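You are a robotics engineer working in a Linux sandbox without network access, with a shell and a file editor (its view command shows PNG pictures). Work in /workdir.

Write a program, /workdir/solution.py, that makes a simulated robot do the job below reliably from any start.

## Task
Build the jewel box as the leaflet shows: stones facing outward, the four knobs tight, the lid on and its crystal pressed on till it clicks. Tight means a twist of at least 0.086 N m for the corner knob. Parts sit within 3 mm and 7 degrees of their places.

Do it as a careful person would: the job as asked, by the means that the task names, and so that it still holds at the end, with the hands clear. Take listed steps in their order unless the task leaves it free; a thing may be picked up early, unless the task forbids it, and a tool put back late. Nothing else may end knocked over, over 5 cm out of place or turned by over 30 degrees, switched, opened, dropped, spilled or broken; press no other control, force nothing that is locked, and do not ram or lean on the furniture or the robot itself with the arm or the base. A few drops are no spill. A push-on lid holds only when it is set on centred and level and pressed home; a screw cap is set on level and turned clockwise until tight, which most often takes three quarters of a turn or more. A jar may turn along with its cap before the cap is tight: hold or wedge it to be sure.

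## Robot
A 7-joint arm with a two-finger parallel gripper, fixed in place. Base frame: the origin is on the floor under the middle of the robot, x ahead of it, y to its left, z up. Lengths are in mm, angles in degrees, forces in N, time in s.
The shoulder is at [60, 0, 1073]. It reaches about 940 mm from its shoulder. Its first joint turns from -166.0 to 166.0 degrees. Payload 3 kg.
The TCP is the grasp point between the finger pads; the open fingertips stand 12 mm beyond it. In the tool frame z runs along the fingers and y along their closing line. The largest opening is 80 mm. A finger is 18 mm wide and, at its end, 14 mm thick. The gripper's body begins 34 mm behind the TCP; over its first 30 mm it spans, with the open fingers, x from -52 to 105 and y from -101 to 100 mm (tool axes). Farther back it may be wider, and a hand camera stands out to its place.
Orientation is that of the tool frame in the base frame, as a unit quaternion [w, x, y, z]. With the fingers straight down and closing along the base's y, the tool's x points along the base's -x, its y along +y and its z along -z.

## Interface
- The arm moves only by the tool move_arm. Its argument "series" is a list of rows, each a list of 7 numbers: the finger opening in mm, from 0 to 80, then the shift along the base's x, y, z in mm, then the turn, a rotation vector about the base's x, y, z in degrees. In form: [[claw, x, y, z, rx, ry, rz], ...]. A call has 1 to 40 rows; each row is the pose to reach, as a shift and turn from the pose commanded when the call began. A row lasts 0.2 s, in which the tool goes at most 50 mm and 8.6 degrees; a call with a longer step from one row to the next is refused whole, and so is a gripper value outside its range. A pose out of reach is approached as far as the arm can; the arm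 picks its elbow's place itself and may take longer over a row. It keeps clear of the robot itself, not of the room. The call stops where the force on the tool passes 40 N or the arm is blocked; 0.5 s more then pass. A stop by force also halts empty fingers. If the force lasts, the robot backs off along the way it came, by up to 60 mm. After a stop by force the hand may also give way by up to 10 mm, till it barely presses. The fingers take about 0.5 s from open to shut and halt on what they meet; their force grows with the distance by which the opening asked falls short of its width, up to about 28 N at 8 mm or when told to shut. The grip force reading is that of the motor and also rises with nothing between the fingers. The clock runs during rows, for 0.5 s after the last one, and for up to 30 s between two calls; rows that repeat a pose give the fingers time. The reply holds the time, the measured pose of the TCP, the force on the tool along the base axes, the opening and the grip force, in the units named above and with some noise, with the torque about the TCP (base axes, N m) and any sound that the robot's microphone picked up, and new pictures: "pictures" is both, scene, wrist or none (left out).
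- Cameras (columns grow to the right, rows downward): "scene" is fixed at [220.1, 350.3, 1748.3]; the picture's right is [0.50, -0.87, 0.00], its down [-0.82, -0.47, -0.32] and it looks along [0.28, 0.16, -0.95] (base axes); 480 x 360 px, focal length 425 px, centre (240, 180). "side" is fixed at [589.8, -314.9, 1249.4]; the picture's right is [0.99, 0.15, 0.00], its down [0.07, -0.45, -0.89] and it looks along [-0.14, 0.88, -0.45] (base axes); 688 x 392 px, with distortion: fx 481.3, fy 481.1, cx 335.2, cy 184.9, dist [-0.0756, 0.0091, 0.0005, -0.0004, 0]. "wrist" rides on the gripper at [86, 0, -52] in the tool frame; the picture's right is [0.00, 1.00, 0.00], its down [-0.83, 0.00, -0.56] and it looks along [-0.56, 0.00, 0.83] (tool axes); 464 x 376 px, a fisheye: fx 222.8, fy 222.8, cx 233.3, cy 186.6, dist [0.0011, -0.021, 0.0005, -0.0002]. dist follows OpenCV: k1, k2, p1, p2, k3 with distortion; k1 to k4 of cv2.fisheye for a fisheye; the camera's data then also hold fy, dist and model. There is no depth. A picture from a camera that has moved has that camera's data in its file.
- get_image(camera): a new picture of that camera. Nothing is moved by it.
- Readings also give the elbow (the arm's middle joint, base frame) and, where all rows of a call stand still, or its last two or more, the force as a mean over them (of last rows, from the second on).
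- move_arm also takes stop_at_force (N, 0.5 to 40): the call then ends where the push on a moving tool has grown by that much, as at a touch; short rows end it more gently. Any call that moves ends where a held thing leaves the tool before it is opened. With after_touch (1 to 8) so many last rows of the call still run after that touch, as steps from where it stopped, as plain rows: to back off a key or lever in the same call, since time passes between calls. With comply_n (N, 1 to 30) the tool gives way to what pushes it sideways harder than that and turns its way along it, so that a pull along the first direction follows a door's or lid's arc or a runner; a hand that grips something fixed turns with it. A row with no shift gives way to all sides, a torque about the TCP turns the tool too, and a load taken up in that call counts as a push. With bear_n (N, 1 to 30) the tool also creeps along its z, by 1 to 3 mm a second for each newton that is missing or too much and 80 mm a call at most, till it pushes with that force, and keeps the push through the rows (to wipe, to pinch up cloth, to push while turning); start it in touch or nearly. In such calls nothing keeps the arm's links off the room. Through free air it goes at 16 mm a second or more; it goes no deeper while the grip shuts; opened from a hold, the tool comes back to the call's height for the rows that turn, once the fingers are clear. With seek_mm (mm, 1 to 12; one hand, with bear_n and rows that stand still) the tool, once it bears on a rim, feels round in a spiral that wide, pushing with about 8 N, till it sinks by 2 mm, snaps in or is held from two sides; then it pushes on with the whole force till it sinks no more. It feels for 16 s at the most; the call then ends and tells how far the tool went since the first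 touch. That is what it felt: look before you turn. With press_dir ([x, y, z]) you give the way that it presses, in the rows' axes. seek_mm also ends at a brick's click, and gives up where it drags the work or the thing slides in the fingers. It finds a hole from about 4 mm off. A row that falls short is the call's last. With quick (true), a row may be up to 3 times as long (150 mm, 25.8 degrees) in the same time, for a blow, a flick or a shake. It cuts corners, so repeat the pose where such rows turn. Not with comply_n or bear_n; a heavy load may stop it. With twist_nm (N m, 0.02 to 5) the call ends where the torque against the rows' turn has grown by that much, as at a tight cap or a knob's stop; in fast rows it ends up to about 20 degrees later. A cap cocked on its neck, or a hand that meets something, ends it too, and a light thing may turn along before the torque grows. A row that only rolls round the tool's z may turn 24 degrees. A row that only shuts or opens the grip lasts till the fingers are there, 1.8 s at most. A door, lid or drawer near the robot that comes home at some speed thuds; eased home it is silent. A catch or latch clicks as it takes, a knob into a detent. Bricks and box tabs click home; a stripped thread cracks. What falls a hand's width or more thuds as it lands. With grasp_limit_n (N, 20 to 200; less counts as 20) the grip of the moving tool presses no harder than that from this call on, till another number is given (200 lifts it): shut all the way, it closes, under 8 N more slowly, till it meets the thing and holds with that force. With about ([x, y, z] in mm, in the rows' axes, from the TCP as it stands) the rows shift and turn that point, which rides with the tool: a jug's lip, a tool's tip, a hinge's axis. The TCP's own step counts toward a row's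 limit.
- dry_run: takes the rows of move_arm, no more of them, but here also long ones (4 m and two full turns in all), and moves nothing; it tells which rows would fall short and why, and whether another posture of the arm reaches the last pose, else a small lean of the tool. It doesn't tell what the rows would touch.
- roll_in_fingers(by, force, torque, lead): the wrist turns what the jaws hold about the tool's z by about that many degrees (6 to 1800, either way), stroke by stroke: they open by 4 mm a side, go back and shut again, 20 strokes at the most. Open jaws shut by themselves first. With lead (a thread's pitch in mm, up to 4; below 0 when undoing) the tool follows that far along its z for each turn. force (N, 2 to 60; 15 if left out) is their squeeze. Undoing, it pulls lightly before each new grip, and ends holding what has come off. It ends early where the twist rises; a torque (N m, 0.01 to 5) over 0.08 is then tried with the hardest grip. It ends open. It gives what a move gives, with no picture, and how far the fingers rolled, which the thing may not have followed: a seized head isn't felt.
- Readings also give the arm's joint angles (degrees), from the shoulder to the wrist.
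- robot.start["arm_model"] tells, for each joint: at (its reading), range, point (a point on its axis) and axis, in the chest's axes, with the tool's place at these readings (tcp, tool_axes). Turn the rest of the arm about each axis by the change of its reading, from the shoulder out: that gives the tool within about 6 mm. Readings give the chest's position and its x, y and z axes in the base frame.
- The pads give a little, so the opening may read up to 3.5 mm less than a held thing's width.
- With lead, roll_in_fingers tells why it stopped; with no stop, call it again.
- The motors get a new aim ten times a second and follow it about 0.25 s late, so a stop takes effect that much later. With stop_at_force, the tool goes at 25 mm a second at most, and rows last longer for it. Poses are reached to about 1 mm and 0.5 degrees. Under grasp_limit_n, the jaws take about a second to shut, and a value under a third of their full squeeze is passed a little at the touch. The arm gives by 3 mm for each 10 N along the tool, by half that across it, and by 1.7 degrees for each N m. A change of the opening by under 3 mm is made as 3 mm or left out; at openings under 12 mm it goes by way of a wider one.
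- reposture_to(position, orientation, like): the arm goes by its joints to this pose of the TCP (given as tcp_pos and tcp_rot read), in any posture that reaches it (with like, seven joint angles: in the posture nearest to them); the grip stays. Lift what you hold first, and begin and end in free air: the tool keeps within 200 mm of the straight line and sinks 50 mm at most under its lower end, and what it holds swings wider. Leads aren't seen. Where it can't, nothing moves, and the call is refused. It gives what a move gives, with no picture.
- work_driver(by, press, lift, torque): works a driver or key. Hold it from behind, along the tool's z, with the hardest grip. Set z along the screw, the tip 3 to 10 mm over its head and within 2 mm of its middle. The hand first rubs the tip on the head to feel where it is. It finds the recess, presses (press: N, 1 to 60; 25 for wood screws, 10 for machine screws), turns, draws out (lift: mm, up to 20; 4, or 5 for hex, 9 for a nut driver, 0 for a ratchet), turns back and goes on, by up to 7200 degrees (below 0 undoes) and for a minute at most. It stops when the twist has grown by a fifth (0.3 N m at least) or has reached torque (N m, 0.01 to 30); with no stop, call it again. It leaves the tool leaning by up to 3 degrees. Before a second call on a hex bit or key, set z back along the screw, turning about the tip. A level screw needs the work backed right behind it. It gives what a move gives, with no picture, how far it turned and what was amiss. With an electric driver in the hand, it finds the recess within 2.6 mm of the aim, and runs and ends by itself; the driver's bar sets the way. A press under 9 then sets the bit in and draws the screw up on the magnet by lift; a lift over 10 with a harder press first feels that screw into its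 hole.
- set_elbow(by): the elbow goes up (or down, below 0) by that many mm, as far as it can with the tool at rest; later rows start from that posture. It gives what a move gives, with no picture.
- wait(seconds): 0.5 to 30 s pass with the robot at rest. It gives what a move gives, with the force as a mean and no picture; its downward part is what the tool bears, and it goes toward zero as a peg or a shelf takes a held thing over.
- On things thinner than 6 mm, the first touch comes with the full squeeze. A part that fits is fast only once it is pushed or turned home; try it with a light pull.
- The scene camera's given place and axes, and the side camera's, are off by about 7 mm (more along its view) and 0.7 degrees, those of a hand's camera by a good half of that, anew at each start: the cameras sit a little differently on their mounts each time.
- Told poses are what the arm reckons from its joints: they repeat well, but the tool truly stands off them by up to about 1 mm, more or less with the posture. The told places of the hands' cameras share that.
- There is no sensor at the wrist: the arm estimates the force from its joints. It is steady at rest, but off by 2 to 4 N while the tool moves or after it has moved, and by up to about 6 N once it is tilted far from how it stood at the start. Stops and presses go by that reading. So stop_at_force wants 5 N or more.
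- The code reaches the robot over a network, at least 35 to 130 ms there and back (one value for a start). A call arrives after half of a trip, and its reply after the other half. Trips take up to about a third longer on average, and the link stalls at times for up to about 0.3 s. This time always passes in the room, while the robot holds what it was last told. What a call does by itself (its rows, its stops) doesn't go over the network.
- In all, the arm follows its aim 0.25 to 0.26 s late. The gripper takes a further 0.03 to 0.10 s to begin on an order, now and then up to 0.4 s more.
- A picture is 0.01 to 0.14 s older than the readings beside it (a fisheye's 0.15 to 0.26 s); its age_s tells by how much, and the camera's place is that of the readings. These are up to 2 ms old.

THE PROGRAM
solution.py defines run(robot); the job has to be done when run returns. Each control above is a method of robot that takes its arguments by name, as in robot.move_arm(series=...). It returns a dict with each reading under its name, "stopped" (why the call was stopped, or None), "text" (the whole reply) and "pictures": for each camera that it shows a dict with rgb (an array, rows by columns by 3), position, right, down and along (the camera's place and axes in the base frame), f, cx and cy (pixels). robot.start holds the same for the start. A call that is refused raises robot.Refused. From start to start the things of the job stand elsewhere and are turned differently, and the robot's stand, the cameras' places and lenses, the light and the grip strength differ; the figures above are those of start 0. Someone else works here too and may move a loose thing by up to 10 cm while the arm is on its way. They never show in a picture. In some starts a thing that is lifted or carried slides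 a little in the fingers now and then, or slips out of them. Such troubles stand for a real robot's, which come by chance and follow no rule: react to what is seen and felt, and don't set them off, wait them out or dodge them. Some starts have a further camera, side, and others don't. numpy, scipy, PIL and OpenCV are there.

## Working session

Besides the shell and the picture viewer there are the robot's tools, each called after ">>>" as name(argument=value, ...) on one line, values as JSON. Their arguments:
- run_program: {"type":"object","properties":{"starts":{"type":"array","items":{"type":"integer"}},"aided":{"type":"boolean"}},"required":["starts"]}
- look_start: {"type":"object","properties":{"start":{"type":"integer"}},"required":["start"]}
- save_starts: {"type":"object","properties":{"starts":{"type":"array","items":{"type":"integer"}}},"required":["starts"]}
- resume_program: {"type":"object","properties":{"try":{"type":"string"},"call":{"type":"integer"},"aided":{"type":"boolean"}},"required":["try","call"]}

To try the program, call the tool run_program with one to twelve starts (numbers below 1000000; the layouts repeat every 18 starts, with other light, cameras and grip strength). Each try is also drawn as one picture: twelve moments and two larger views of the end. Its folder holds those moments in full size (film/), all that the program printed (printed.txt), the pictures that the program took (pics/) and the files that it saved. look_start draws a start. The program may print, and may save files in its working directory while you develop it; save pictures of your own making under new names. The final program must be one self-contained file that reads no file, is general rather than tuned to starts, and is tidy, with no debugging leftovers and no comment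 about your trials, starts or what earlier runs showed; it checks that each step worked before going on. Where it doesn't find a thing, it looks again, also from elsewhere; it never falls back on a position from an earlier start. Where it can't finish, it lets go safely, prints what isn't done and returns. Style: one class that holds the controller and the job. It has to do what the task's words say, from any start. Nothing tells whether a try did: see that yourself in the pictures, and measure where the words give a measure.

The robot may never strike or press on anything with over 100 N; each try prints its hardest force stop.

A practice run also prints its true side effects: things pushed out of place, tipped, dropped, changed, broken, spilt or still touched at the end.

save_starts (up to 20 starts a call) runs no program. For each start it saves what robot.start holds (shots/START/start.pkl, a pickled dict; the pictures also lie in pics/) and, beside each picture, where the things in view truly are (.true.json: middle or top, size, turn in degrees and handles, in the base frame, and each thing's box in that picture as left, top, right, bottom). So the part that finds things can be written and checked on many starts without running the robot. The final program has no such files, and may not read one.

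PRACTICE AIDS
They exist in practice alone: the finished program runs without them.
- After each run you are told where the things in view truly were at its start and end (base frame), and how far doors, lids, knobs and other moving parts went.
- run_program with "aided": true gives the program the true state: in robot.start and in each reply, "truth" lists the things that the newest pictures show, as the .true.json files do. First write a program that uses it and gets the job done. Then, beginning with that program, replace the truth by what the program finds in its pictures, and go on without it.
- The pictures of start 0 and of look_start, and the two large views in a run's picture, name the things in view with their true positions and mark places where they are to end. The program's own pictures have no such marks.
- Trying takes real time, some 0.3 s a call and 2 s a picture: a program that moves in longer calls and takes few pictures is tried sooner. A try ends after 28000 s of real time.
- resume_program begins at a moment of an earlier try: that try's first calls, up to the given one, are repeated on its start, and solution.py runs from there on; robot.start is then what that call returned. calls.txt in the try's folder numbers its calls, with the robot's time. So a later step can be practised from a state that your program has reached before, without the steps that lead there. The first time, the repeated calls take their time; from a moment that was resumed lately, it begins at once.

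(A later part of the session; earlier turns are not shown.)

>>> run_program(starts=[3602,3605,3607,3608,3609,3610,3611,3613,3614,3616])

```text
start 3602: the program ran to its end; ended at 2080 s after 525 calls; force stops 1, the hardest at 40 N; side effects: none; picture: runs/022_start3602/film.png
truly, at the start (base frame, mm): marble base middle [321.0, 473.0, 791.0], turned -44.0 degrees; corner post middle [468.0, 114.0, 776.0], turned -144.0 degrees; corner post middle [439.0, 316.0, 776.0], turned -111.0 degrees; corner post middle [473.0, 405.0, 776.0], turned -141.0 degrees; corner post middle [460.0, 165.0, 776.0], turned 49.0 degrees; long panel middle [84.0, 465.0, 776.0], turned -44.0 degrees; short panel middle [50.0, 624.0, 776.0], turned -44.0 degrees; long panel middle [147.0, 530.0, 776.0], turned -44.0 degrees; short panel middle [112.0, 688.0, 776.0], turned -44.0 degrees; long divider middle [209.0, 595.0, 770.0], turned -44.0 degrees; short divider middle [-13.0, 559.0, 770.0], turned -44.0 degrees; jewel box lid middle [212.0, 324.0, 762.0], turned 46.0 degrees; top frame middle [528.0, 272.0, 763.0], turned -44.0 degrees; corner knob middle [255.0, 208.0, 749.0], turned -42.0 degrees; corner knob middle [472.0, 462.0, 749.0], turned 150.0 degrees; corner knob middle [319.0, 151.0, 749.0], turned -40.0 degrees
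truly, at the end (base frame, mm): marble base middle [323.0, 471.0, 791.0], turned -46.0 degrees; corner post middle [333.0, 403.0, 793.0], turned 44.0 degrees; corner post middle [314.0, 540.0, 793.0], turned -136.0 degrees; corner post middle [392.0, 460.0, 793.0], turned 134.0 degrees; corner post middle [255.0, 483.0, 793.0], turned -46.0 degrees; long panel middle [353.0, 499.0, 793.0], turned 134.0 degrees; short panel middle [285.0, 511.0, 793.0], turned -136.0 degrees; long panel middle [294.0, 443.0, 793.0], turned -46.0 degrees; short panel middle [362.0, 432.0, 793.0], turned 44.0 degrees; long divider middle [323.0, 472.0, 787.0], turned -46.0 degrees; short divider middle [323.0, 472.0, 787.0], turned -136.0 degrees; jewel box lid middle [322.0, 472.0, 836.0], turned -46.0 degrees; top frame middle [323.0, 471.0, 824.0], turned -46.0 degrees; corner knob middle [333.0, 402.0, 837.0], turned -158.0 degrees; corner knob middle [314.0, 540.0, 837.0], turned -123.0 degrees; corner knob middle [255.0, 483.0, 837.0], turned 55.0 degrees
Setback: the short divider slipped out of the fingers.
Setback: the arm stopped on its way: stopped in row 1: the force on the tool passed its limit at 40 N (the readings are from after the stop); the commanded pose is now the measured one.
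Setback: the lid does not go into its place.
Setback: the place is out of reach.
Setback: the place is out of reach.
Setback: the place is out of reach.
Setback: the place is out of reach.
Setback: the place is out of reach.
Setback: the place is out of reach.
Not done: crystal.
time 2080.1 3112

start 3605: the program ran to its end; ended at 1956 s after 482 calls; force stops 1, the hardest at 41 N; side effects: none; picture: runs/022_start3605/film.png
truly, at the start (base frame, mm): marble base middle [335.0, 464.0, 791.0], turned -48.0 degrees; corner post middle [340.0, 91.0, 750.0], turned -61.0 degrees; corner post middle [284.0, 279.0, 776.0], turned 28.0 degrees; corner post middle [180.0, 321.0, 776.0], turned -15.0 degrees; corner post middle [358.0, 198.0, 776.0], turned -85.0 degrees; long panel middle [99.0, 472.0, 776.0], turned -48.0 degrees; short panel middle [74.0, 632.0, 776.0], turned -48.0 degrees; long panel middle [165.0, 532.0, 776.0], turned -48.0 degrees; short panel middle [141.0, 693.0, 776.0], turned -48.0 degrees; long divider middle [232.0, 593.0, 770.0], turned -48.0 degrees; short divider middle [8.0, 571.0, 770.0], turned -48.0 degrees; jewel box lid middle [224.0, 363.0, 762.0], turned -48.0 degrees; top frame middle [529.0, 251.0, 763.0], turned -48.0 degrees; corner knob middle [479.0, 179.0, 758.0], turned -89.0 degrees; corner knob middle [432.0, 484.0, 750.0], turned 115.0 degrees; corner knob middle [366.0, 128.0, 758.0], turned -132.0 degrees
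truly, at the end (base frame, mm): marble base middle [335.0, 463.0, 791.0], turned -47.0 degrees; corner post middle [343.0, 394.0, 793.0], turned 43.0 degrees; corner post middle [403.0, 449.0, 793.0], turned 132.0 degrees; corner post middle [327.0, 532.0, 793.0], turned -137.0 degrees; corner post middle [268.0, 476.0, 793.0], turned -47.0 degrees; long panel middle [365.0, 491.0, 793.0], turned 133.0 degrees; short panel middle [297.0, 504.0, 793.0], turned -137.0 degrees; long panel middle [306.0, 436.0, 793.0], turned -48.0 degrees; short panel middle [373.0, 422.0, 793.0], turned 43.0 degrees; long divider middle [335.0, 463.0, 787.0], turned -47.0 degrees; short divider middle [336.0, 463.0, 787.0], turned -137.0 degrees; jewel box lid middle [336.0, 464.0, 836.0], turned -47.0 degrees; top frame middle [336.0, 463.0, 824.0], turned -47.0 degrees; corner knob middle [267.0, 476.0, 837.0], turned 101.0 degrees; corner knob middle [403.0, 449.0, 837.0], turned -105.0 degrees; corner knob middle [343.0, 394.0, 837.0], turned 176.0 degrees
Setback: the post slipped out of the fingers.
Setback: the knob does not sit as it should.
Setback: the arm stopped on its way: stopped in row 16: the force on the tool passed its limit at 41 N (the readings are from after the stop); the commanded pose is now the measured one.
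The jewel box is built.
time 1956.5 3147

start 3607: the program ran to its end; ended at 1856 s after 447 calls; force stops 0; side effects: none; picture: runs/022_start3607/film.png
truly, at the start (base frame, mm): marble base middle [378.0, 626.0, 791.0], turned -45.0 degrees; corner post middle [516.0, 560.0, 776.0], turned -153.0 degrees; corner post middle [603.0, 261.0, 768.0], turned -87.0 degrees; corner post middle [191.0, 644.0, 776.0], turned 125.0 degrees; corner post middle [667.0, 505.0, 750.0], turned 85.0 degrees; long panel middle [141.0, 622.0, 776.0], turned -45.0 degrees; short panel middle [109.0, 781.0, 776.0], turned -45.0 degrees; long panel middle [205.0, 686.0, 776.0], turned -45.0 degrees; short panel middle [173.0, 845.0, 776.0], turned -45.0 degrees; long divider middle [269.0, 750.0, 770.0], turned -45.0 degrees; short divider middle [46.0, 718.0, 770.0], turned -45.0 degrees; jewel box lid middle [99.0, 585.0, 760.0], turned -46.0 degrees; top frame middle [582.0, 422.0, 763.0], turned -45.0 degrees; corner knob middle [507.0, 278.0, 758.0], turned 86.0 degrees; corner knob middle [431.0, 235.0, 750.0], turned -20.0 degrees; corner knob middle [285.0, 674.0, 758.0], turned -156.0 degrees
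truly, at the end (base frame, mm): marble base middle [377.0, 623.0, 791.0], turned -46.0 degrees; corner post middle [446.0, 612.0, 793.0], turned 134.0 degrees; corner post middle [388.0, 555.0, 793.0], turned 44.0 degrees; corner post middle [368.0, 692.0, 793.0], turned -136.0 degrees; corner post middle [309.0, 635.0, 793.0], turned -46.0 degrees; long panel middle [408.0, 652.0, 793.0], turned 134.0 degrees; short panel middle [417.0, 583.0, 793.0], turned 44.0 degrees; long panel middle [349.0, 595.0, 793.0], turned -46.0 degrees; short panel middle [339.0, 663.0, 793.0], turned -136.0 degrees; long divider middle [378.0, 623.0, 787.0], turned -46.0 degrees; short divider middle [378.0, 624.0, 787.0], turned -136.0 degrees; jewel box lid middle [378.0, 624.0, 836.0], turned 134.0 degrees; top frame middle [377.0, 624.0, 824.0], turned -46.0 degrees; corner knob middle [309.0, 635.0, 837.0], turned -1.0 degrees; corner knob middle [387.0, 555.0, 837.0], turned -49.0 degrees; corner knob middle [368.0, 692.0, 837.0], turned -146.0 degrees
Setback: there is no way to take the short panel.
The jewel box is built.
time 1855.7 2858

start 3608: the program ran to its end; ended at 1978 s after 473 calls; force stops 0; side effects: none; picture: runs/022_start3608/film.png
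truly, at the start (base frame, mm): marble base middle [343.0, 449.0, 791.0], turned -45.0 degrees; corner post middle [339.0, 246.0, 776.0], turned 23.0 degrees; corner post middle [451.0, 349.0, 776.0], turned 73.0 degrees; corner post middle [404.0, 194.0, 776.0], turned 148.0 degrees; corner post middle [307.0, 365.0, 776.0], turned -14.0 degrees; long panel middle [106.0, 446.0, 776.0], turned -45.0 degrees; short panel middle [75.0, 605.0, 776.0], turned -45.0 degrees; long panel middle [170.0, 510.0, 776.0], turned -45.0 degrees; short panel middle [138.0, 669.0, 776.0], turned -45.0 degrees; long divider middle [234.0, 573.0, 770.0], turned -45.0 degrees; short divider middle [11.0, 542.0, 770.0], turned -45.0 degrees; jewel box lid middle [341.0, 125.0, 759.0], turned 129.0 degrees; top frame middle [547.0, 246.0, 763.0], turned -45.0 degrees; corner knob middle [105.0, 368.0, 750.0], turned 93.0 degrees; corner knob middle [229.0, 231.0, 749.0], turned 157.0 degrees; corner knob middle [560.0, 73.0, 749.0], turned 56.0 degrees
truly, at the end (base frame, mm): marble base middle [351.0, 448.0, 791.0], turned -49.0 degrees; corner post middle [283.0, 463.0, 793.0], turned -48.0 degrees; corner post middle [345.0, 518.0, 793.0], turned -139.0 degrees; corner post middle [357.0, 379.0, 793.0], turned 42.0 degrees; corner post middle [419.0, 434.0, 793.0], turned 131.0 degrees; long panel middle [382.0, 476.0, 793.0], turned 131.0 degrees; short panel middle [314.0, 491.0, 793.0], turned -139.0 degrees; long panel middle [320.0, 422.0, 793.0], turned -49.0 degrees; short panel middle [388.0, 407.0, 793.0], turned 41.0 degrees; long divider middle [351.0, 449.0, 787.0], turned -49.0 degrees; short divider middle [351.0, 449.0, 787.0], turned -139.0 degrees; jewel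 box lid middle [350.0, 449.0, 836.0], turned 131.0 degrees; top frame middle [350.0, 449.0, 824.0], turned -49.0 degrees; corner knob middle [419.0, 434.0, 837.0], turned -137.0 degrees; corner knob middle [344.0, 518.0, 837.0], turned -96.0 degrees; corner knob middle [283.0, 463.0, 837.0], turned 69.0 degrees
Setback: the crystal is no longer where it was seen.
The jewel box is built.
time 1977.9 2860

start 3609: the program ran to its end; ended at 1834 s after 456 calls; force stops 0; side effects: none; picture: runs/022_start3609/film.png
truly, at the start (base frame, mm): marble base middle [511.0, 449.0, 791.0], turned 70.0 degrees; corner post middle [476.0, 287.0, 776.0], turned -150.0 degrees; corner post middle [654.0, 68.0, 750.0], turned 43.0 degrees; corner post middle [302.0, 580.0, 776.0], turned -3.0 degrees; corner post middle [516.0, 211.0, 776.0], turned -167.0 degrees; long panel middle [247.0, 460.0, 776.0], turned -45.0 degrees; short panel middle [216.0, 620.0, 776.0], turned -45.0 degrees; long panel middle [311.0, 524.0, 776.0], turned -45.0 degrees; short panel middle [280.0, 683.0, 776.0], turned -45.0 degrees; long divider middle [375.0, 587.0, 770.0], turned -45.0 degrees; short divider middle [152.0, 556.0, 770.0], turned -45.0 degrees; jewel box lid middle [349.0, 347.0, 762.0], turned -108.0 degrees; top frame middle [686.0, 258.0, 763.0], turned -45.0 degrees; corner knob middle [385.0, 223.0, 749.0], turned -71.0 degrees; corner knob middle [653.0, 167.0, 758.0], turned -35.0 degrees; corner knob middle [544.0, 133.0, 758.0], turned -55.0 degrees
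truly, at the end (base frame, mm): marble base middle [510.0, 445.0, 791.0], turned 70.0 degrees; corner post middle [491.0, 512.0, 793.0], turned -110.0 degrees; corner post middle [568.0, 484.0, 793.0], turned 160.0 degrees; corner post middle [530.0, 379.0, 793.0], turned 70.0 degrees; corner post middle [453.0, 407.0, 793.0], turned -20.0 degrees; long panel middle [472.0, 460.0, 793.0], turned -110.0 degrees; short panel middle [492.0, 393.0, 793.0], turned -20.0 degrees; long panel middle [549.0, 431.0, 793.0], turned 70.0 degrees; short panel middle [530.0, 497.0, 793.0], turned 160.0 degrees; long divider middle [511.0, 446.0, 787.0], turned -110.0 degrees; short divider middle [511.0, 445.0, 787.0], turned -20.0 degrees; jewel box lid middle [510.0, 446.0, 836.0], turned -110.0 degrees; top frame middle [511.0, 445.0, 824.0], turned -110.0 degrees; corner knob middle [530.0, 378.0, 837.0], turned 76.0 degrees; corner knob middle [568.0, 484.0, 837.0], turned -64.0 degrees; corner knob middle [491.0, 512.0, 837.0], turned 3.0 degrees
Setback: the short panel slipped out of the fingers.
The jewel box is built.
time 1833.6 2904

start 3610: the program ran to its end; ended at 1690 s after 396 calls; force stops 0; side effects: none; picture: runs/022_start3610/film.png
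truly, at the start (base frame, mm): marble base middle [468.0, 483.0, 791.0], turned -129.0 degrees; corner post middle [327.0, 510.0, 776.0], turned 155.0 degrees; corner post middle [515.0, 307.0, 776.0], turned 16.0 degrees; corner post middle [485.0, 263.0, 776.0], turned 73.0 degrees; corner post middle [596.0, 105.0, 768.0], turned 110.0 degrees; long panel middle [207.0, 520.0, 776.0], turned -46.0 degrees; short panel middle [179.0, 680.0, 776.0], turned -46.0 degrees; long panel middle [272.0, 582.0, 776.0], turned -46.0 degrees; short panel middle [244.0, 742.0, 776.0], turned -46.0 degrees; long divider middle [337.0, 644.0, 770.0], turned -46.0 degrees; short divider middle [114.0, 618.0, 770.0], turned -46.0 degrees; jewel box lid middle [291.0, 418.0, 762.0], turned -47.0 degrees; top frame middle [642.0, 309.0, 763.0], turned -46.0 degrees; corner knob middle [430.0, 201.0, 750.0], turned -58.0 degrees; corner knob middle [487.0, 146.0, 751.0], turned -92.0 degrees; corner knob middle [589.0, 437.0, 758.0], turned -49.0 degrees
truly, at the end (base frame, mm): marble base middle [467.0, 480.0, 791.0], turned -130.0 degrees; corner post middle [471.0, 549.0, 793.0], turned -130.0 degrees; corner post middle [400.0, 463.0, 793.0], turned -40.0 degrees; corner post middle [463.0, 411.0, 793.0], turned 50.0 degrees; corner post middle [534.0, 496.0, 793.0], turned 140.0 degrees; long panel middle [436.0, 506.0, 793.0], turned -129.0 degrees; short panel middle [432.0, 437.0, 793.0], turned -40.0 degrees; long panel middle [499.0, 453.0, 793.0], turned 50.0 degrees; short panel middle [503.0, 522.0, 793.0], turned 140.0 degrees; long divider middle [468.0, 480.0, 787.0], turned -129.0 degrees; short divider middle [468.0, 479.0, 787.0], turned -39.0 degrees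; jewel box lid middle [467.0, 481.0, 836.0], turned 51.0 degrees; top frame middle [467.0, 480.0, 824.0], turned -129.0 degrees; corner knob middle [471.0, 549.0, 837.0], turned -16.0 degrees; corner knob middle [463.0, 410.0, 837.0], turned -94.0 degrees; corner knob middle [534.0, 497.0, 837.0], turned -97.0 degrees
The jewel box is built.
time 1690.4 2825

start 3611: the program ran to its end; ended at 305 s after 117 calls; force stops 0; side effects: none; picture: runs/022_start3611/film.png
truly, at the start (base frame, mm): marble base middle [368.0, 435.0, 791.0], turned -43.0 degrees; corner post middle [511.0, 100.0, 776.0], turned -63.0 degrees; corner post middle [477.0, 184.0, 776.0], turned 105.0 degrees; corner post middle [312.0, 581.0, 776.0], turned 163.0 degrees; corner post middle [434.0, 90.0, 776.0], turned 144.0 degrees; long panel middle [132.0, 424.0, 776.0], turned -43.0 degrees; short panel middle [94.0, 582.0, 776.0], turned -43.0 degrees; long panel middle [193.0, 490.0, 776.0], turned -43.0 degrees; short panel middle [156.0, 648.0, 776.0], turned -43.0 degrees; long divider middle [255.0, 555.0, 770.0], turned -43.0 degrees; short divider middle [33.0, 516.0, 770.0], turned -43.0 degrees; jewel box lid middle [174.0, 313.0, 761.0], turned 50.0 degrees; top frame middle [579.0, 239.0, 763.0], turned -43.0 degrees; corner knob middle [367.0, 239.0, 758.0], turned -88.0 degrees; corner knob middle [240.0, 283.0, 758.0], turned -4.0 degrees; corner knob middle [567.0, 122.0, 758.0], turned -89.0 degrees
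truly, at the end (base frame, mm): marble base middle [368.0, 436.0, 791.0], turned -43.0 degrees; corner post middle [381.0, 368.0, 793.0], turned 47.0 degrees; corner post middle [355.0, 504.0, 793.0], turned -133.0 degrees; corner post middle [437.0, 427.0, 793.0], turned 137.0 degrees; corner post middle [299.0, 444.0, 793.0], turned -43.0 degrees; long panel middle [132.0, 424.0, 776.0], turned -43.0 degrees; short panel middle [94.0, 582.0, 776.0], turned -43.0 degrees; long panel middle [193.0, 490.0, 776.0], turned -43.0 degrees; short panel middle [156.0, 648.0, 776.0], turned -43.0 degrees; long divider middle [255.0, 555.0, 770.0], turned -43.0 degrees; short divider middle [33.0, 516.0, 770.0], turned -43.0 degrees; jewel box lid middle [174.0, 313.0, 761.0], turned 50.0 degrees; top frame middle [579.0, 239.0, 763.0], turned -43.0 degrees; corner knob middle [367.0, 239.0, 758.0], turned -88.0 degrees; corner knob middle [240.0, 283.0, 758.0], turned -4.0 degrees; corner knob middle [567.0, 122.0, 758.0], turned -89.0 degrees
Setback: the arm stopped on its way: out of reach.
Setback: the arm stopped on its way: out of reach.
Setback: the arm stopped on its way: out of reach.
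Setback: the arm stopped on its way: out of reach.
Setback: the arm stopped on its way: out of reach.
Setback: the arm stopped on its way: out of reach.
Not done: long panel, long panel, short panel, short panel, long divider, short divider, frame, knob, knob, knob, knob, lid, crystal.
time 305.2 462

start 3613: the program ran to its end; ended at 2078 s after 534 calls; force stops 0; side effects: none; picture: runs/022_start3613/film.png
truly, at the start (base frame, mm): marble base middle [308.0, 555.0, 791.0], turned -45.0 degrees; corner post middle [153.0, 526.0, 776.0], turned 125.0 degrees; corner post middle [403.0, 608.0, 750.0], turned 89.0 degrees; corner post middle [276.0, 712.0, 768.0], turned -18.0 degrees; corner post middle [278.0, 402.0, 776.0], turned -53.0 degrees; long panel middle [71.0, 552.0, 776.0], turned -45.0 degrees; short panel middle [39.0, 711.0, 776.0], turned -45.0 degrees; long panel middle [134.0, 615.0, 776.0], turned -45.0 degrees; short panel middle [103.0, 774.0, 776.0], turned -45.0 degrees; long divider middle [198.0, 679.0, 770.0], turned -45.0 degrees; short divider middle [-25.0, 647.0, 770.0], turned -45.0 degrees; jewel box lid middle [382.0, 204.0, 762.0], turned 40.0 degrees; top frame middle [511.0, 351.0, 763.0], turned -45.0 degrees; corner knob middle [132.0, 477.0, 758.0], turned -146.0 degrees; corner knob middle [202.0, 617.0, 758.0], turned -91.0 degrees; corner knob middle [286.0, 258.0, 750.0], turned -116.0 degrees
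truly, at the end (base frame, mm): marble base middle [304.0, 552.0, 791.0], turned -44.0 degrees; corner post middle [292.0, 620.0, 793.0], turned -134.0 degrees; corner post middle [315.0, 484.0, 793.0], turned 46.0 degrees; corner post middle [235.0, 562.0, 793.0], turned -44.0 degrees; corner post middle [372.0, 542.0, 793.0], turned 136.0 degrees; long panel middle [332.0, 581.0, 793.0], turned 136.0 degrees; short panel middle [264.0, 591.0, 793.0], turned -134.0 degrees; long panel middle [276.0, 523.0, 793.0], turned -44.0 degrees; short panel middle [343.0, 513.0, 793.0], turned 46.0 degrees; long divider middle [303.0, 553.0, 787.0], turned -45.0 degrees; short divider middle [304.0, 552.0, 787.0], turned -134.0 degrees; jewel box lid middle [304.0, 553.0, 836.0], turned -44.0 degrees; top frame middle [304.0, 552.0, 824.0], turned -44.0 degrees; corner knob middle [372.0, 542.0, 837.0], turned 157.0 degrees; corner knob middle [292.0, 620.0, 837.0], turned 162.0 degrees; corner knob middle [235.0, 562.0, 837.0], turned 9.0 degrees
Setback: the knob is no longer where it was seen.
Setback: the lid does not go into its place.
The jewel box is built.
time 2078.2 3176

start 3614: the program ran to its end; ended at 1827 s after 459 calls; force stops 0; side effects: none; picture: runs/022_start3614/film.png
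truly, at the start (base frame, mm): marble base middle [340.0, 572.0, 791.0], turned 140.0 degrees; corner post middle [293.0, 458.0, 776.0], turned 26.0 degrees; corner post middle [257.0, 258.0, 750.0], turned 151.0 degrees; corner post middle [443.0, 384.0, 776.0], turned -32.0 degrees; corner post middle [463.0, 481.0, 776.0], turned -139.0 degrees; long panel middle [97.0, 548.0, 776.0], turned -45.0 degrees; short panel middle [66.0, 707.0, 776.0], turned -45.0 degrees; long panel middle [161.0, 611.0, 776.0], turned -45.0 degrees; short panel middle [130.0, 771.0, 776.0], turned -45.0 degrees; long divider middle [225.0, 675.0, 770.0], turned -45.0 degrees; short divider middle [2.0, 644.0, 770.0], turned -45.0 degrees; jewel box lid middle [227.0, 400.0, 762.0], turned -80.0 degrees; top frame middle [537.0, 346.0, 763.0], turned -45.0 degrees; corner knob middle [370.0, 366.0, 758.0], turned 62.0 degrees; corner knob middle [140.0, 549.0, 758.0], turned 48.0 degrees; corner knob middle [457.0, 207.0, 758.0], turned 45.0 degrees
truly, at the end (base frame, mm): marble base middle [330.0, 569.0, 791.0], turned 143.0 degrees; corner post middle [399.0, 567.0, 793.0], turned 142.0 degrees; corner post middle [350.0, 502.0, 793.0], turned 57.0 degrees; corner post middle [261.0, 570.0, 793.0], turned -37.0 degrees; corner post middle [310.0, 635.0, 793.0], turned -127.0 degrees; long panel middle [355.0, 601.0, 793.0], turned 142.0 degrees; short panel middle [285.0, 603.0, 793.0], turned -128.0 degrees; long panel middle [305.0, 536.0, 793.0], turned -38.0 degrees; short panel middle [374.0, 535.0, 793.0], turned 52.0 degrees; long divider middle [330.0, 569.0, 787.0], turned -38.0 degrees; short divider middle [330.0, 569.0, 787.0], turned -128.0 degrees; jewel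 box lid middle [330.0, 570.0, 836.0], turned 142.0 degrees; top frame middle [330.0, 569.0, 824.0], turned -38.0 degrees; corner knob middle [400.0, 567.0, 837.0], turned 15.0 degrees; corner knob middle [261.0, 570.0, 837.0], turned 46.0 degrees; corner knob middle [350.0, 502.0, 837.0], turned 18.0 degrees
The jewel box is built.
time 1827.4 3304

start 3616: the program ran to its end; ended at 1765 s after 416 calls; force stops 0; side effects: none; picture: runs/022_start3616/film.png
truly, at the start (base frame, mm): marble base middle [404.0, 458.0, 791.0], turned -40.0 degrees; corner post middle [560.0, 149.0, 776.0], turned 36.0 degrees; corner post middle [235.0, 426.0, 776.0], turned 45.0 degrees; corner post middle [488.0, 381.0, 776.0], turned -91.0 degrees; corner post middle [330.0, 593.0, 776.0], turned 69.0 degrees; long panel middle [168.0, 434.0, 776.0], turned -40.0 degrees; short panel middle [122.0, 589.0, 776.0], turned -40.0 degrees; long panel middle [226.0, 503.0, 776.0], turned -40.0 degrees; short panel middle [180.0, 658.0, 776.0], turned -40.0 degrees; long divider middle [284.0, 571.0, 770.0], turned -40.0 degrees; short divider middle [65.0, 520.0, 770.0], turned -40.0 degrees; jewel box lid middle [321.0, 372.0, 762.0], turned 131.0 degrees; top frame middle [624.0, 273.0, 763.0], turned -40.0 degrees; corner knob middle [574.0, 399.0, 758.0], turned -135.0 degrees; corner knob middle [593.0, 186.0, 758.0], turned 58.0 degrees; corner knob middle [712.0, 234.0, 750.0], turned 74.0 degrees
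truly, at the end (base frame, mm): marble base middle [397.0, 454.0, 791.0], turned -40.0 degrees; corner post middle [414.0, 386.0, 793.0], turned 50.0 degrees; corner post middle [328.0, 458.0, 793.0], turned -40.0 degrees; corner post middle [467.0, 449.0, 793.0], turned 140.0 degrees; corner post middle [381.0, 521.0, 793.0], turned -130.0 degrees; long panel middle [424.0, 486.0, 793.0], turned 140.0 degrees; short panel middle [355.0, 490.0, 793.0], turned -130.0 degrees; long panel middle [371.0, 423.0, 793.0], turned -40.0 degrees; short panel middle [440.0, 418.0, 793.0], turned 50.0 degrees; long divider middle [397.0, 454.0, 787.0], turned -40.0 degrees; short divider middle [397.0, 453.0, 787.0], turned -129.0 degrees; jewel box lid middle [397.0, 454.0, 836.0], turned 140.0 degrees; top frame middle [397.0, 453.0, 824.0], turned -40.0 degrees; corner knob middle [380.0, 521.0, 837.0], turned -101.0 degrees; corner knob middle [328.0, 458.0, 837.0], turned 61.0 degrees; corner knob middle [414.0, 386.0, 837.0], turned 29.0 degrees
Setback: the post slipped out of the fingers.
Setback: the knob is no longer where it was seen.
The jewel box is built.
time 1765.0 2945
```

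```bash
cd /workdir; sed -n '/== long panel:4/,$p' runs/022_start3611/out.txt | cut -c1-330 | head -40
```

```text
 284 == long panel:4 t 441 
 284 elbow 161.04 [159.4 -65.2 -98.8 124.7 -73.6  69.3 -85.4] [ 362.   -26.9 1194. ] 
 286 !! None None [368.  436.  873.9] [ 0.7  1.  -0.4] [ 163.4  -49.1 -106.6  126.   -61.    56.   -90.5] ['out of reach, approached as far as the arm can: row 1'] 
 286 elbow' [ 163.4  -49.1 -106.6  126.   -61.    56.   -90.5] [ 326.     3.  1261.9]  | chest position: [-0.0, 0.1, 1073.0] | chest axes: [[1.0, 0.0, 0.0], [0.0, 1.0, 0.0], [0.0, 0.0, 1.0]] 
 287 !! None None [291.1 459.8 868.3] [1.5 0.4 1.1] [163.7 -85.9 -91.1 127.7 -87.3  86.7 -48.4] ['out of reach, approached as far as the arm can: row 4 (row 4: joint 1 at its end (1 is at the shoulder); short by 24.0 mm and 7.0 degrees)'] 
 287 SETBACK the arm stopped on its way: out of reach [291.1 459.8 868.3] [163.7 -85.9 -91.1 127.7 -87.3  86.7 -48.4] ulder); short by 24.0 mm and 7.0 degrees) | joints allow a turn about the tool's z of: [160.0, -160.0] | chest position: [-0.0, 0.1, 1073.0] | chest axes: [[1.0, 0.0, 0.0], [0.0, 1.0, 0.0], [0.0, 0.0, 1.0]] 
 289 == long panel:4 t 445 
 289 elbow 240.44 [163.1 -79.4 -84.2 127.  -78.   88.2 -49.5] [ 380.   -11.8 1139. ] 
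 291 !! None None [290.5 459.3 937.2] [ 1.4  0.3 -0.3] [163.3 -36.7 -97.4 130.4 -46.5  54.8 -64.4] ['out of reach, approached as far as the arm can: row 1'] 
 291 elbow' [163.3 -36.7 -97.4 130.4 -46.5  54.8 -64.4] [ 272.9   22.  1319.8] position: [-0.1, 0.1, 1073.0] | chest axes: [[1.0, 0.0, 0.0001], [0.0, 1.0, 0.0], [-0.0001, 0.0, 1.0]] 
 292 !! None None [276.  464.1 925.1] [1.3 2.  1.8] [163.7 -58.5 -92.  129.  -65.8  69.3 -46.7] ['out of reach, approached as far as the arm can: row 2 (row 2: joint 1 at its end (1 is at the shoulder); short by 23.0 mm and 5.0 degrees)'] 
 292 SETBACK the arm stopped on its way: out of reach [276.  464.1 925.1] [163.7 -58.5 -92.  129.  -65.8  69.3 -46.7] ; short by 23.0 mm and 5.0 degrees) | joints allow a turn about the tool's z of: [160.0, -160.0] | chest position: [0.1, 0.1, 1073.0] | chest axes: [[1.0, 0.0, -0.0001], [0.0, 1.0, 0.0], [0.0001, 0.0, 1.0]] 
 293 == long panel:4 t 449 
 293 elbow 140.31 [163.  -57.9 -90.4 128.8 -64.3  70.2 -47.4] [ 340.1   -0.1 1240.9] 
 294 !! None None [276.  464.1 937.9] [-1.1  2.3  1.2] [163.6 -42.1 -95.1 130.2 -51.8  58.3 -54.1] ['out of reach, approached as far as the arm can: row 1'] 
 294 elbow' [163.6 -42.1 -95.1 130.2 -51.8  58.3 -54.1] [ 292.    18.  1303.2]  | chest position: [-0.0, 0.1, 1073.0] | chest axes: [[1.0, 0.0, 0.0], [0.0, 1.0, 0.0], [0.0, 0.0, 1.0]] 
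 295 !! None None [271.1 465.6 933.6] [0.5 1.5 0.1] [163.7 -56.7 -91.3 129.1 -63.8  68.8 -45.5] ['out of reach, approached as far as the arm can: row 1 (row 1: joint 1 at its end (1 is at the shoulder); short by 16.0 mm and 3.0 degrees)'] 
 295 SETBACK the arm stopped on its way: out of reach [271.1 465.6 933.6] [163.7 -56.7 -91.3 129.1 -63.8  68.8 -45.5] ulder); short by 16.0 mm and 3.0 degrees) | joints allow a turn about the tool's z of: [160.0, -160.0] | chest position: [-0.0, 0.1, 1073.0] | chest axes: [[1.0, 0.0, 0.0], [0.0, 1.0, 0.0], [0.0, 0.0, 1.0]] 
 296 == long panel:4 t 452 
 296 elbow 134.38 [163.5 -56.5 -90.7 128.9 -63.3  69.2 -45.7] [ 337.    4. 1247.] 
 297 !! None None [271.3 465.7 938.3] [1.2 0.6 0.5] [163.8 -45.6 -93.8 130.  -54.8  60.9 -50.2] ['out of reach, approached as far as the arm can: row 1'] 
 297 elbow' [163.8 -45.6 -93.8 130.  -54.8  60.9 -50.2] [ 303.1   14.9 1290. ]  | chest position: [-0.0, 0.1, 1073.0] | chest axes: [[1.0, 0.0, 0.0], [0.0, 1.0, 0.0], [0.0, 0.0, 1.0]] 
 298 !! None None [268.3 465.6 935.6] [ 0.7 -0.1  1.2] [163.7 -56.5 -90.9 129.3 -63.6  68.9 -44.3] ['out of reach, approached as far as the arm can: row 1 (row 1: joint 1 at its end (1 is at the shoulder); short by 18.0 mm and 4.0 degrees)'] 
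 298 SETBACK the arm stopped on its way: out of reach [268.3 465.6 935.6] [163.7 -56.5 -90.9 129.3 -63.6  68.9 -44.3] y 18.0 mm and 4.0 degrees) | joints allow a turn about the tool's z of: [160.0, -160.0] | chest position: [-0.1, -0.0, 1073.0] | chest axes: [[1.0, 0.0, 0.0001], [0.0, 1.0, 0.0001], [-0.0001, -0.0001, 1.0]] 
 299 == long panel:4 t 455 
 299 elbow 133.75 [163.5 -56.3 -90.3 129.2 -63.   69.2 -44.5] [ 336.2    3.6 1247.9] 
 300 !! None None [268.4 466.1 940.3] [-1.  -1.2 -1.2] [163.8 -43.6 -94.  130.3 -53.   59.7 -49.9] ['out of reach, approached as far as the arm can: row 1'] 
 300 elbow' [163.8 -43.6 -94.  130.3 -53.   59.7 -49.9] [ 295.9   16.9 1298.1]  | chest position: [-0.0, 0.1, 1073.0] | chest axes: [[1.0, 0.0, 0.0], [0.0, 1.0, 0.0], [0.0, 0.0, 1.0]] 
 301 !! None None [265.4 466.3 937.4] [ 1.1 -0.4 -0.5] [163.8 -54.8 -91.1 129.5 -62.1  67.6 -43.7] ['out of reach, approached as far as the arm can: row 1 (row 1: joint 1 at its end (1 is at the shoulder); short by 18.0 mm and 4.0 degrees)'] 
 301 SETBACK the arm stopped on its way: out of reach [265.4 466.3 937.4] [163.8 -54.8 -91.1 129.5 -62.1  67.6 -43.7] ulder); short by 18.0 mm and 4.0 degrees) | joints allow a turn about the tool's z of: [160.0, -160.0] | chest position: [-0.0, 0.1, 1073.0] | chest axes: [[1.0, 0.0, 0.0], [0.0, 1.0, 0.0], [0.0, 0.0, 1.0]] 
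 302 == long panel:4 t 459 
 302 elbow 126.34 [163.5 -54.5 -90.4 129.4 -61.5  68.  -44. ] [ 330.    6. 1256.] 
 303 !! None None [264.9 466.4 942.5] [ 0.5  1.7 -1.1] [163.8 -41.6 -93.9 130.7 -51.1  58.4 -49.8] ['out of reach, approached as far as the arm can: row 1'] 
 303 elbow' [163.8 -41.6 -93.9 130.7 -51.1  58.4 -49.8] [ 288.    19.1 1306. ]  | chest position: [-0.0, 0.1, 1073.0] | chest axes: [[1.0, 0.0, 0.0], [0.0, 1.0, 0.0], [0.0, 0.0, 1.0]] 
 304 !! None None [263.2 467.1 940.1] [1.6 0.4 0. ] [163.8 -53.2 -91.2 129.6 -60.6  66.5 -43.6] ['out of reach, approached as far as the arm can: row 1 (row 1: joint 1 at its end (1 is at the shoulder); short by 18.0 mm and 3.0 degrees)'] 
 304 SETBACK the arm stopped on its way: out of reach [263.2 467.1 940.1] [163.8 -53.2 -91.2 129.6 -60.6  66.5 -43.6] ulder); short by 18.0 mm and 3.0 degrees) | joints allow a turn about the tool's z of: [160.0, -160.0] | chest position: [-0.0, 0.1, 1073.0] | chest axes: [[1.0, 0.0, 0.0], [0.0, 1.0, 0.0], [0.0, 0.0, 1.0]] 
```

```bash
cd /workdir && sed -n '/== lid:15/,$p' runs/022_start3602/out.txt | grep -v "elbow'" | cut -c1-260 | head -90
```

```text
1815 == lid:15 t 2854 
1827 seen lid True 0.89 moved 1 at [213.  324.1 761.3] tilt 0 
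1827 plan 4.93 
1835 pre 0.83 1.00 [-1.3  0.4 -0.4] 
1839 shut 17.00 17.50 0.52 
1845 grip 0.00 0.60 0.60 
1845 base 0.70 0.56 0.54 [ 0.2 -0.7  0.2] 
1851 grip 15.00 0.64 0.70 
1851 lower -12.20 [-0.5 -0.   0.2] [2.1 1.1 2.7] 
1851 SETBACK the lid does not go into its place [323.2 472.1 847.6] [ 38.6  21.5  21.4 128.9 -14.9  31.9  -2.4] 9.1] | joints allow a turn about the tool's z of: [170.0, -230.0] | chest position: [-0.1, 0.1, 1073.1] | chest axes: [[1.0, 0.0, 0.0], [0.0, 1.0, 0
1865 == lid:15 t 2908 
1871 seen lid True 0.83 moved 15 at [214.1 324.3 761.3] tilt 0 
1871 plan 4.90 
1877 pre 0.84 1.00 [-1.3  0.3 -0.3] 
1881 shut 17.00 17.50 0.32 
1884 elbow 0.04 [  28.4   -0.6   36.3  163.4    1.1   17.  -101.9] [  92.1   73.1 1389.9] 
1889 grip 0.00 0.61 0.61 
1889 base 0.68 0.56 0.44 [-0.2 -0.1 -0.1] 
1895 grip 16.00 0.58 0.61 
1895 lower 3.80 [ 0.1 -0.1 -0.4] [2.  1.9 0.9] 
1900 grip 0.00 0.61 0.61 
1900 lower 3.60 [0.7 0.6 0.2] [4.4 0.  1.1] 
1905 lower 1.90 [-1.1 -1.6  0.2] [1.1 0.3 0.1] 
1908 elbow 3.83 [ 30.   17.2  30.4 129.1 -14.1  37.1  -3. ] [ 179.2  116.9 1354.1] 
1916 base 0.78 0.63 0.42 [-0.2 -0.7  0.3] 
1916 verify 0.76 [-0.3  0.1  0.5 -0.1  0.1  0.2] 
1916 == crystal:16 t 2970 
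1916 elbow 14.05 [  11.4   22.7   49.   128.2  -27.5   39.5 -110.8] [ 216.1   95.1 1343.8] 
1920 elbow 4.40 [ 27.8  17.5  32.6 128.9 -15.6  37.  -89.1] [ 182.   115.1 1353. ] 
1936 base 0.79 0.64 0.63 [ 0.2 -0.8  0.4] 
1936 base 0.80 0.65 0.63 [-0. -0.  0.] 
1936 elbow 12.47 [  13.1   22.    47.4  128.3  -25.8   39.1 -166.9] [ 211.9   98.1 1345.2] 
1942 elbow 2.25 [  24.6   10.1   38.9  146.5  -13.8   26.5 -165.1] [ 145.8   96.1 1372.9] 
1947 elbow 0.89 [ 28.3   6.7  36.2 146.7  -8.3  28.1 -48.9] [ 127.9   92.  1379. ] 
1952 seen crystal True 0.83 moved 4 at [245.9 410.4 759.3] tilt 0 
1952 plan inf 
1952 regrasp 6.30 0.00 [14. 14.] 0 
1952 SETBACK the place is out of reach [245.5 411.1 887.1] [ 34.4   3.4  30.9 146.7  -3.9  30.5  68.1] 83.9] | joints allow a turn about the tool's z of: [50.0, -310.0] | chest position: [-0.1, 0.1, 1073.1] | chest axes: [[1.0, 0.0, 0.0], [0.0, 1.0, 0.0], [0.0
1963 == crystal:16 t 3007 
1963 elbow 0.26 [ 34.7  -4.7  31.4 145.5   3.5  38.7  62.7] [  72.1   60.9 1393.8] 
1966 elbow 0.06 [ 33.9   2.8  31.3 147.   -2.8  30.4  67.1] [ 107.9   84.  1385.1] 
1971 elbow 2.09 [ 24.8   9.5  38.9 146.4 -13.5  27.3 -45.3] [ 143.1   96.  1374.3] 
1976 seen crystal True 0.85 moved 0 at [246.1 410.4 759. ] tilt 0 
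1976 plan inf 
1976 regrasp 6.34 0.00 [14. 14.] 0 
1976 SETBACK the place is out of reach [246.2 410.7 860. ] [  16.6   10.7   46.4  146.5  -17.5   27.  -162.4] 73.0] | joints allow a turn about the tool's z of: [290.0, -80.0] | chest position: [-0.1, 0.1, 1073.1] | chest axes: [[1.0, 0.0, 0.0], [0.0, 1.0, 0.0
1986 == crystal:16 t 3028 
1986 elbow 0.79 [  13.8   -5.    52.5  145.9    6.4   37.2 -179.5] [  65.9   69.  1392. ] 
1988 elbow 3.67 [  15.2   10.9   47.7  146.7  -18.2   27.  -161.8] [ 154.    88.9 1373. ] 
1994 elbow 1.50 [ 17.5   7.   46.6 147.  -11.1  28.4 -46.9] [ 133.    85.9 1380. ] 
1999 seen crystal True 0.84 moved 0 at [246.1 410.5 759.1] tilt 0 
1999 plan inf 
1999 regrasp 6.32 0.00 [14. 14.] 0 
1999 SETBACK the place is out of reach [246.4 409.8 890. ] [ 24.6   3.3  40.5 146.8  -4.5  30.9  68. ] 85.1] | joints allow a turn about the tool's z of: [50.0, -310.0] | chest position: [-0.1, 0.1, 1073.1] | chest axes: [[1.0, 0.0, 0.0], [0.0, 1.0, 0.0], [0.0
2010 == crystal:16 t 3049 
2010 elbow 0.62 [ 25.3  -5.3  40.8 145.7   5.3  38.6  60.9] [  67.1   63.  1393.1] 
2012 elbow 0.31 [ 24.3   3.3  40.8 147.   -4.1  30.3  68.3] [ 111.1   82.  1385. ] 
2017 elbow 5.38 [ 11.   12.3  51.6 146.  -21.   28.1 -39.8] [ 162.9   86.1 1370.9] 
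2023 seen crystal True 0.84 moved 1 at [246.1 410.6 758.6] tilt 0 
2023 plan inf 
2023 regrasp 6.68 0.00 [14. 14.] 0 
2023 SETBACK the place is out of reach [245.6 410.6 859.5] [  -1.7   17.7   62.9  145.4  -33.1   30.4 -151. ] 63.1] | joints allow a turn about the tool's z of: [290.0, -80.0] | chest position: [-0.1, 0.1, 1073.1] | chest axes: [[1.0, 0.0, 0.0], [0.0, 1.0, 0.0
2033 == crystal:16 t 3070 
2033 elbow 9.25 [ -37.4   13.8  101.4  145.2  -21.6   39.7 -159.2] [ 157.    28.  1383.9] 
2036 elbow 10.77 [ -49.9  -16.1  119.6  145.6   29.1   29.6 -195.6] [  33.   142.8 1365. ] 
2041 elbow 8.16 [-45.5 -13.3 114.3 146.   24.5  30.8 -72.7] [  39.9  128.  1372.9] 
2047 seen crystal True 0.85 moved 1 at [246.2 410.4 759.2] tilt 0 
2047 plan inf 
2047 regrasp 6.32 0.00 [14. 14.] 0 
2047 SETBACK the place is out of reach [246.5 411.  889.3] [-29.4 -24.4  99.  144.3  40.2  38.8  36.5] 54.8] | joints allow a turn about the tool's z of: [10.0, -270.0] | chest position: [-0.1, 0.1, 1073.1] | chest axes: [[1.0, 0.0, 0.0], [0.0, 1.0, 0.0], [0.0
2057 == crystal:16 t 3091 
2057 elbow 32.20 [-15.5 -25.9  82.7 143.6  36.5  46.1  38.6] [ -41.8  113.1 1362.1] 
2060 elbow 2.51 [ -5.7   7.4  69.6 146.6 -12.6  31.5  74. ] [ 137.    70.  1382.9] 
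2065 elbow 41.71 [-12.9  29.9  73.  143.3 -50.1  38.9 -19.8] [ 252.1   37.  1335. ] 
2071 seen crystal True 0.85 moved 0 at [246.1 410.3 758.9] tilt 0 
2071 plan inf 
2071 regrasp 6.35 0.00 [14. 14.] 0 
2071 SETBACK the place is out of reach [245.8 409.9 860. ] [ -14.1   31.6   73.8  143.4  -52.1   39.4 -138.9] 29.8] | joints allow a turn about the tool's z of: [290.0, -80.0] | chest position: [-0.1, 0.1, 1073.1] | chest axes: [[1.0, 0.0, 0.0], [0.0, 1.0, 0.0
```

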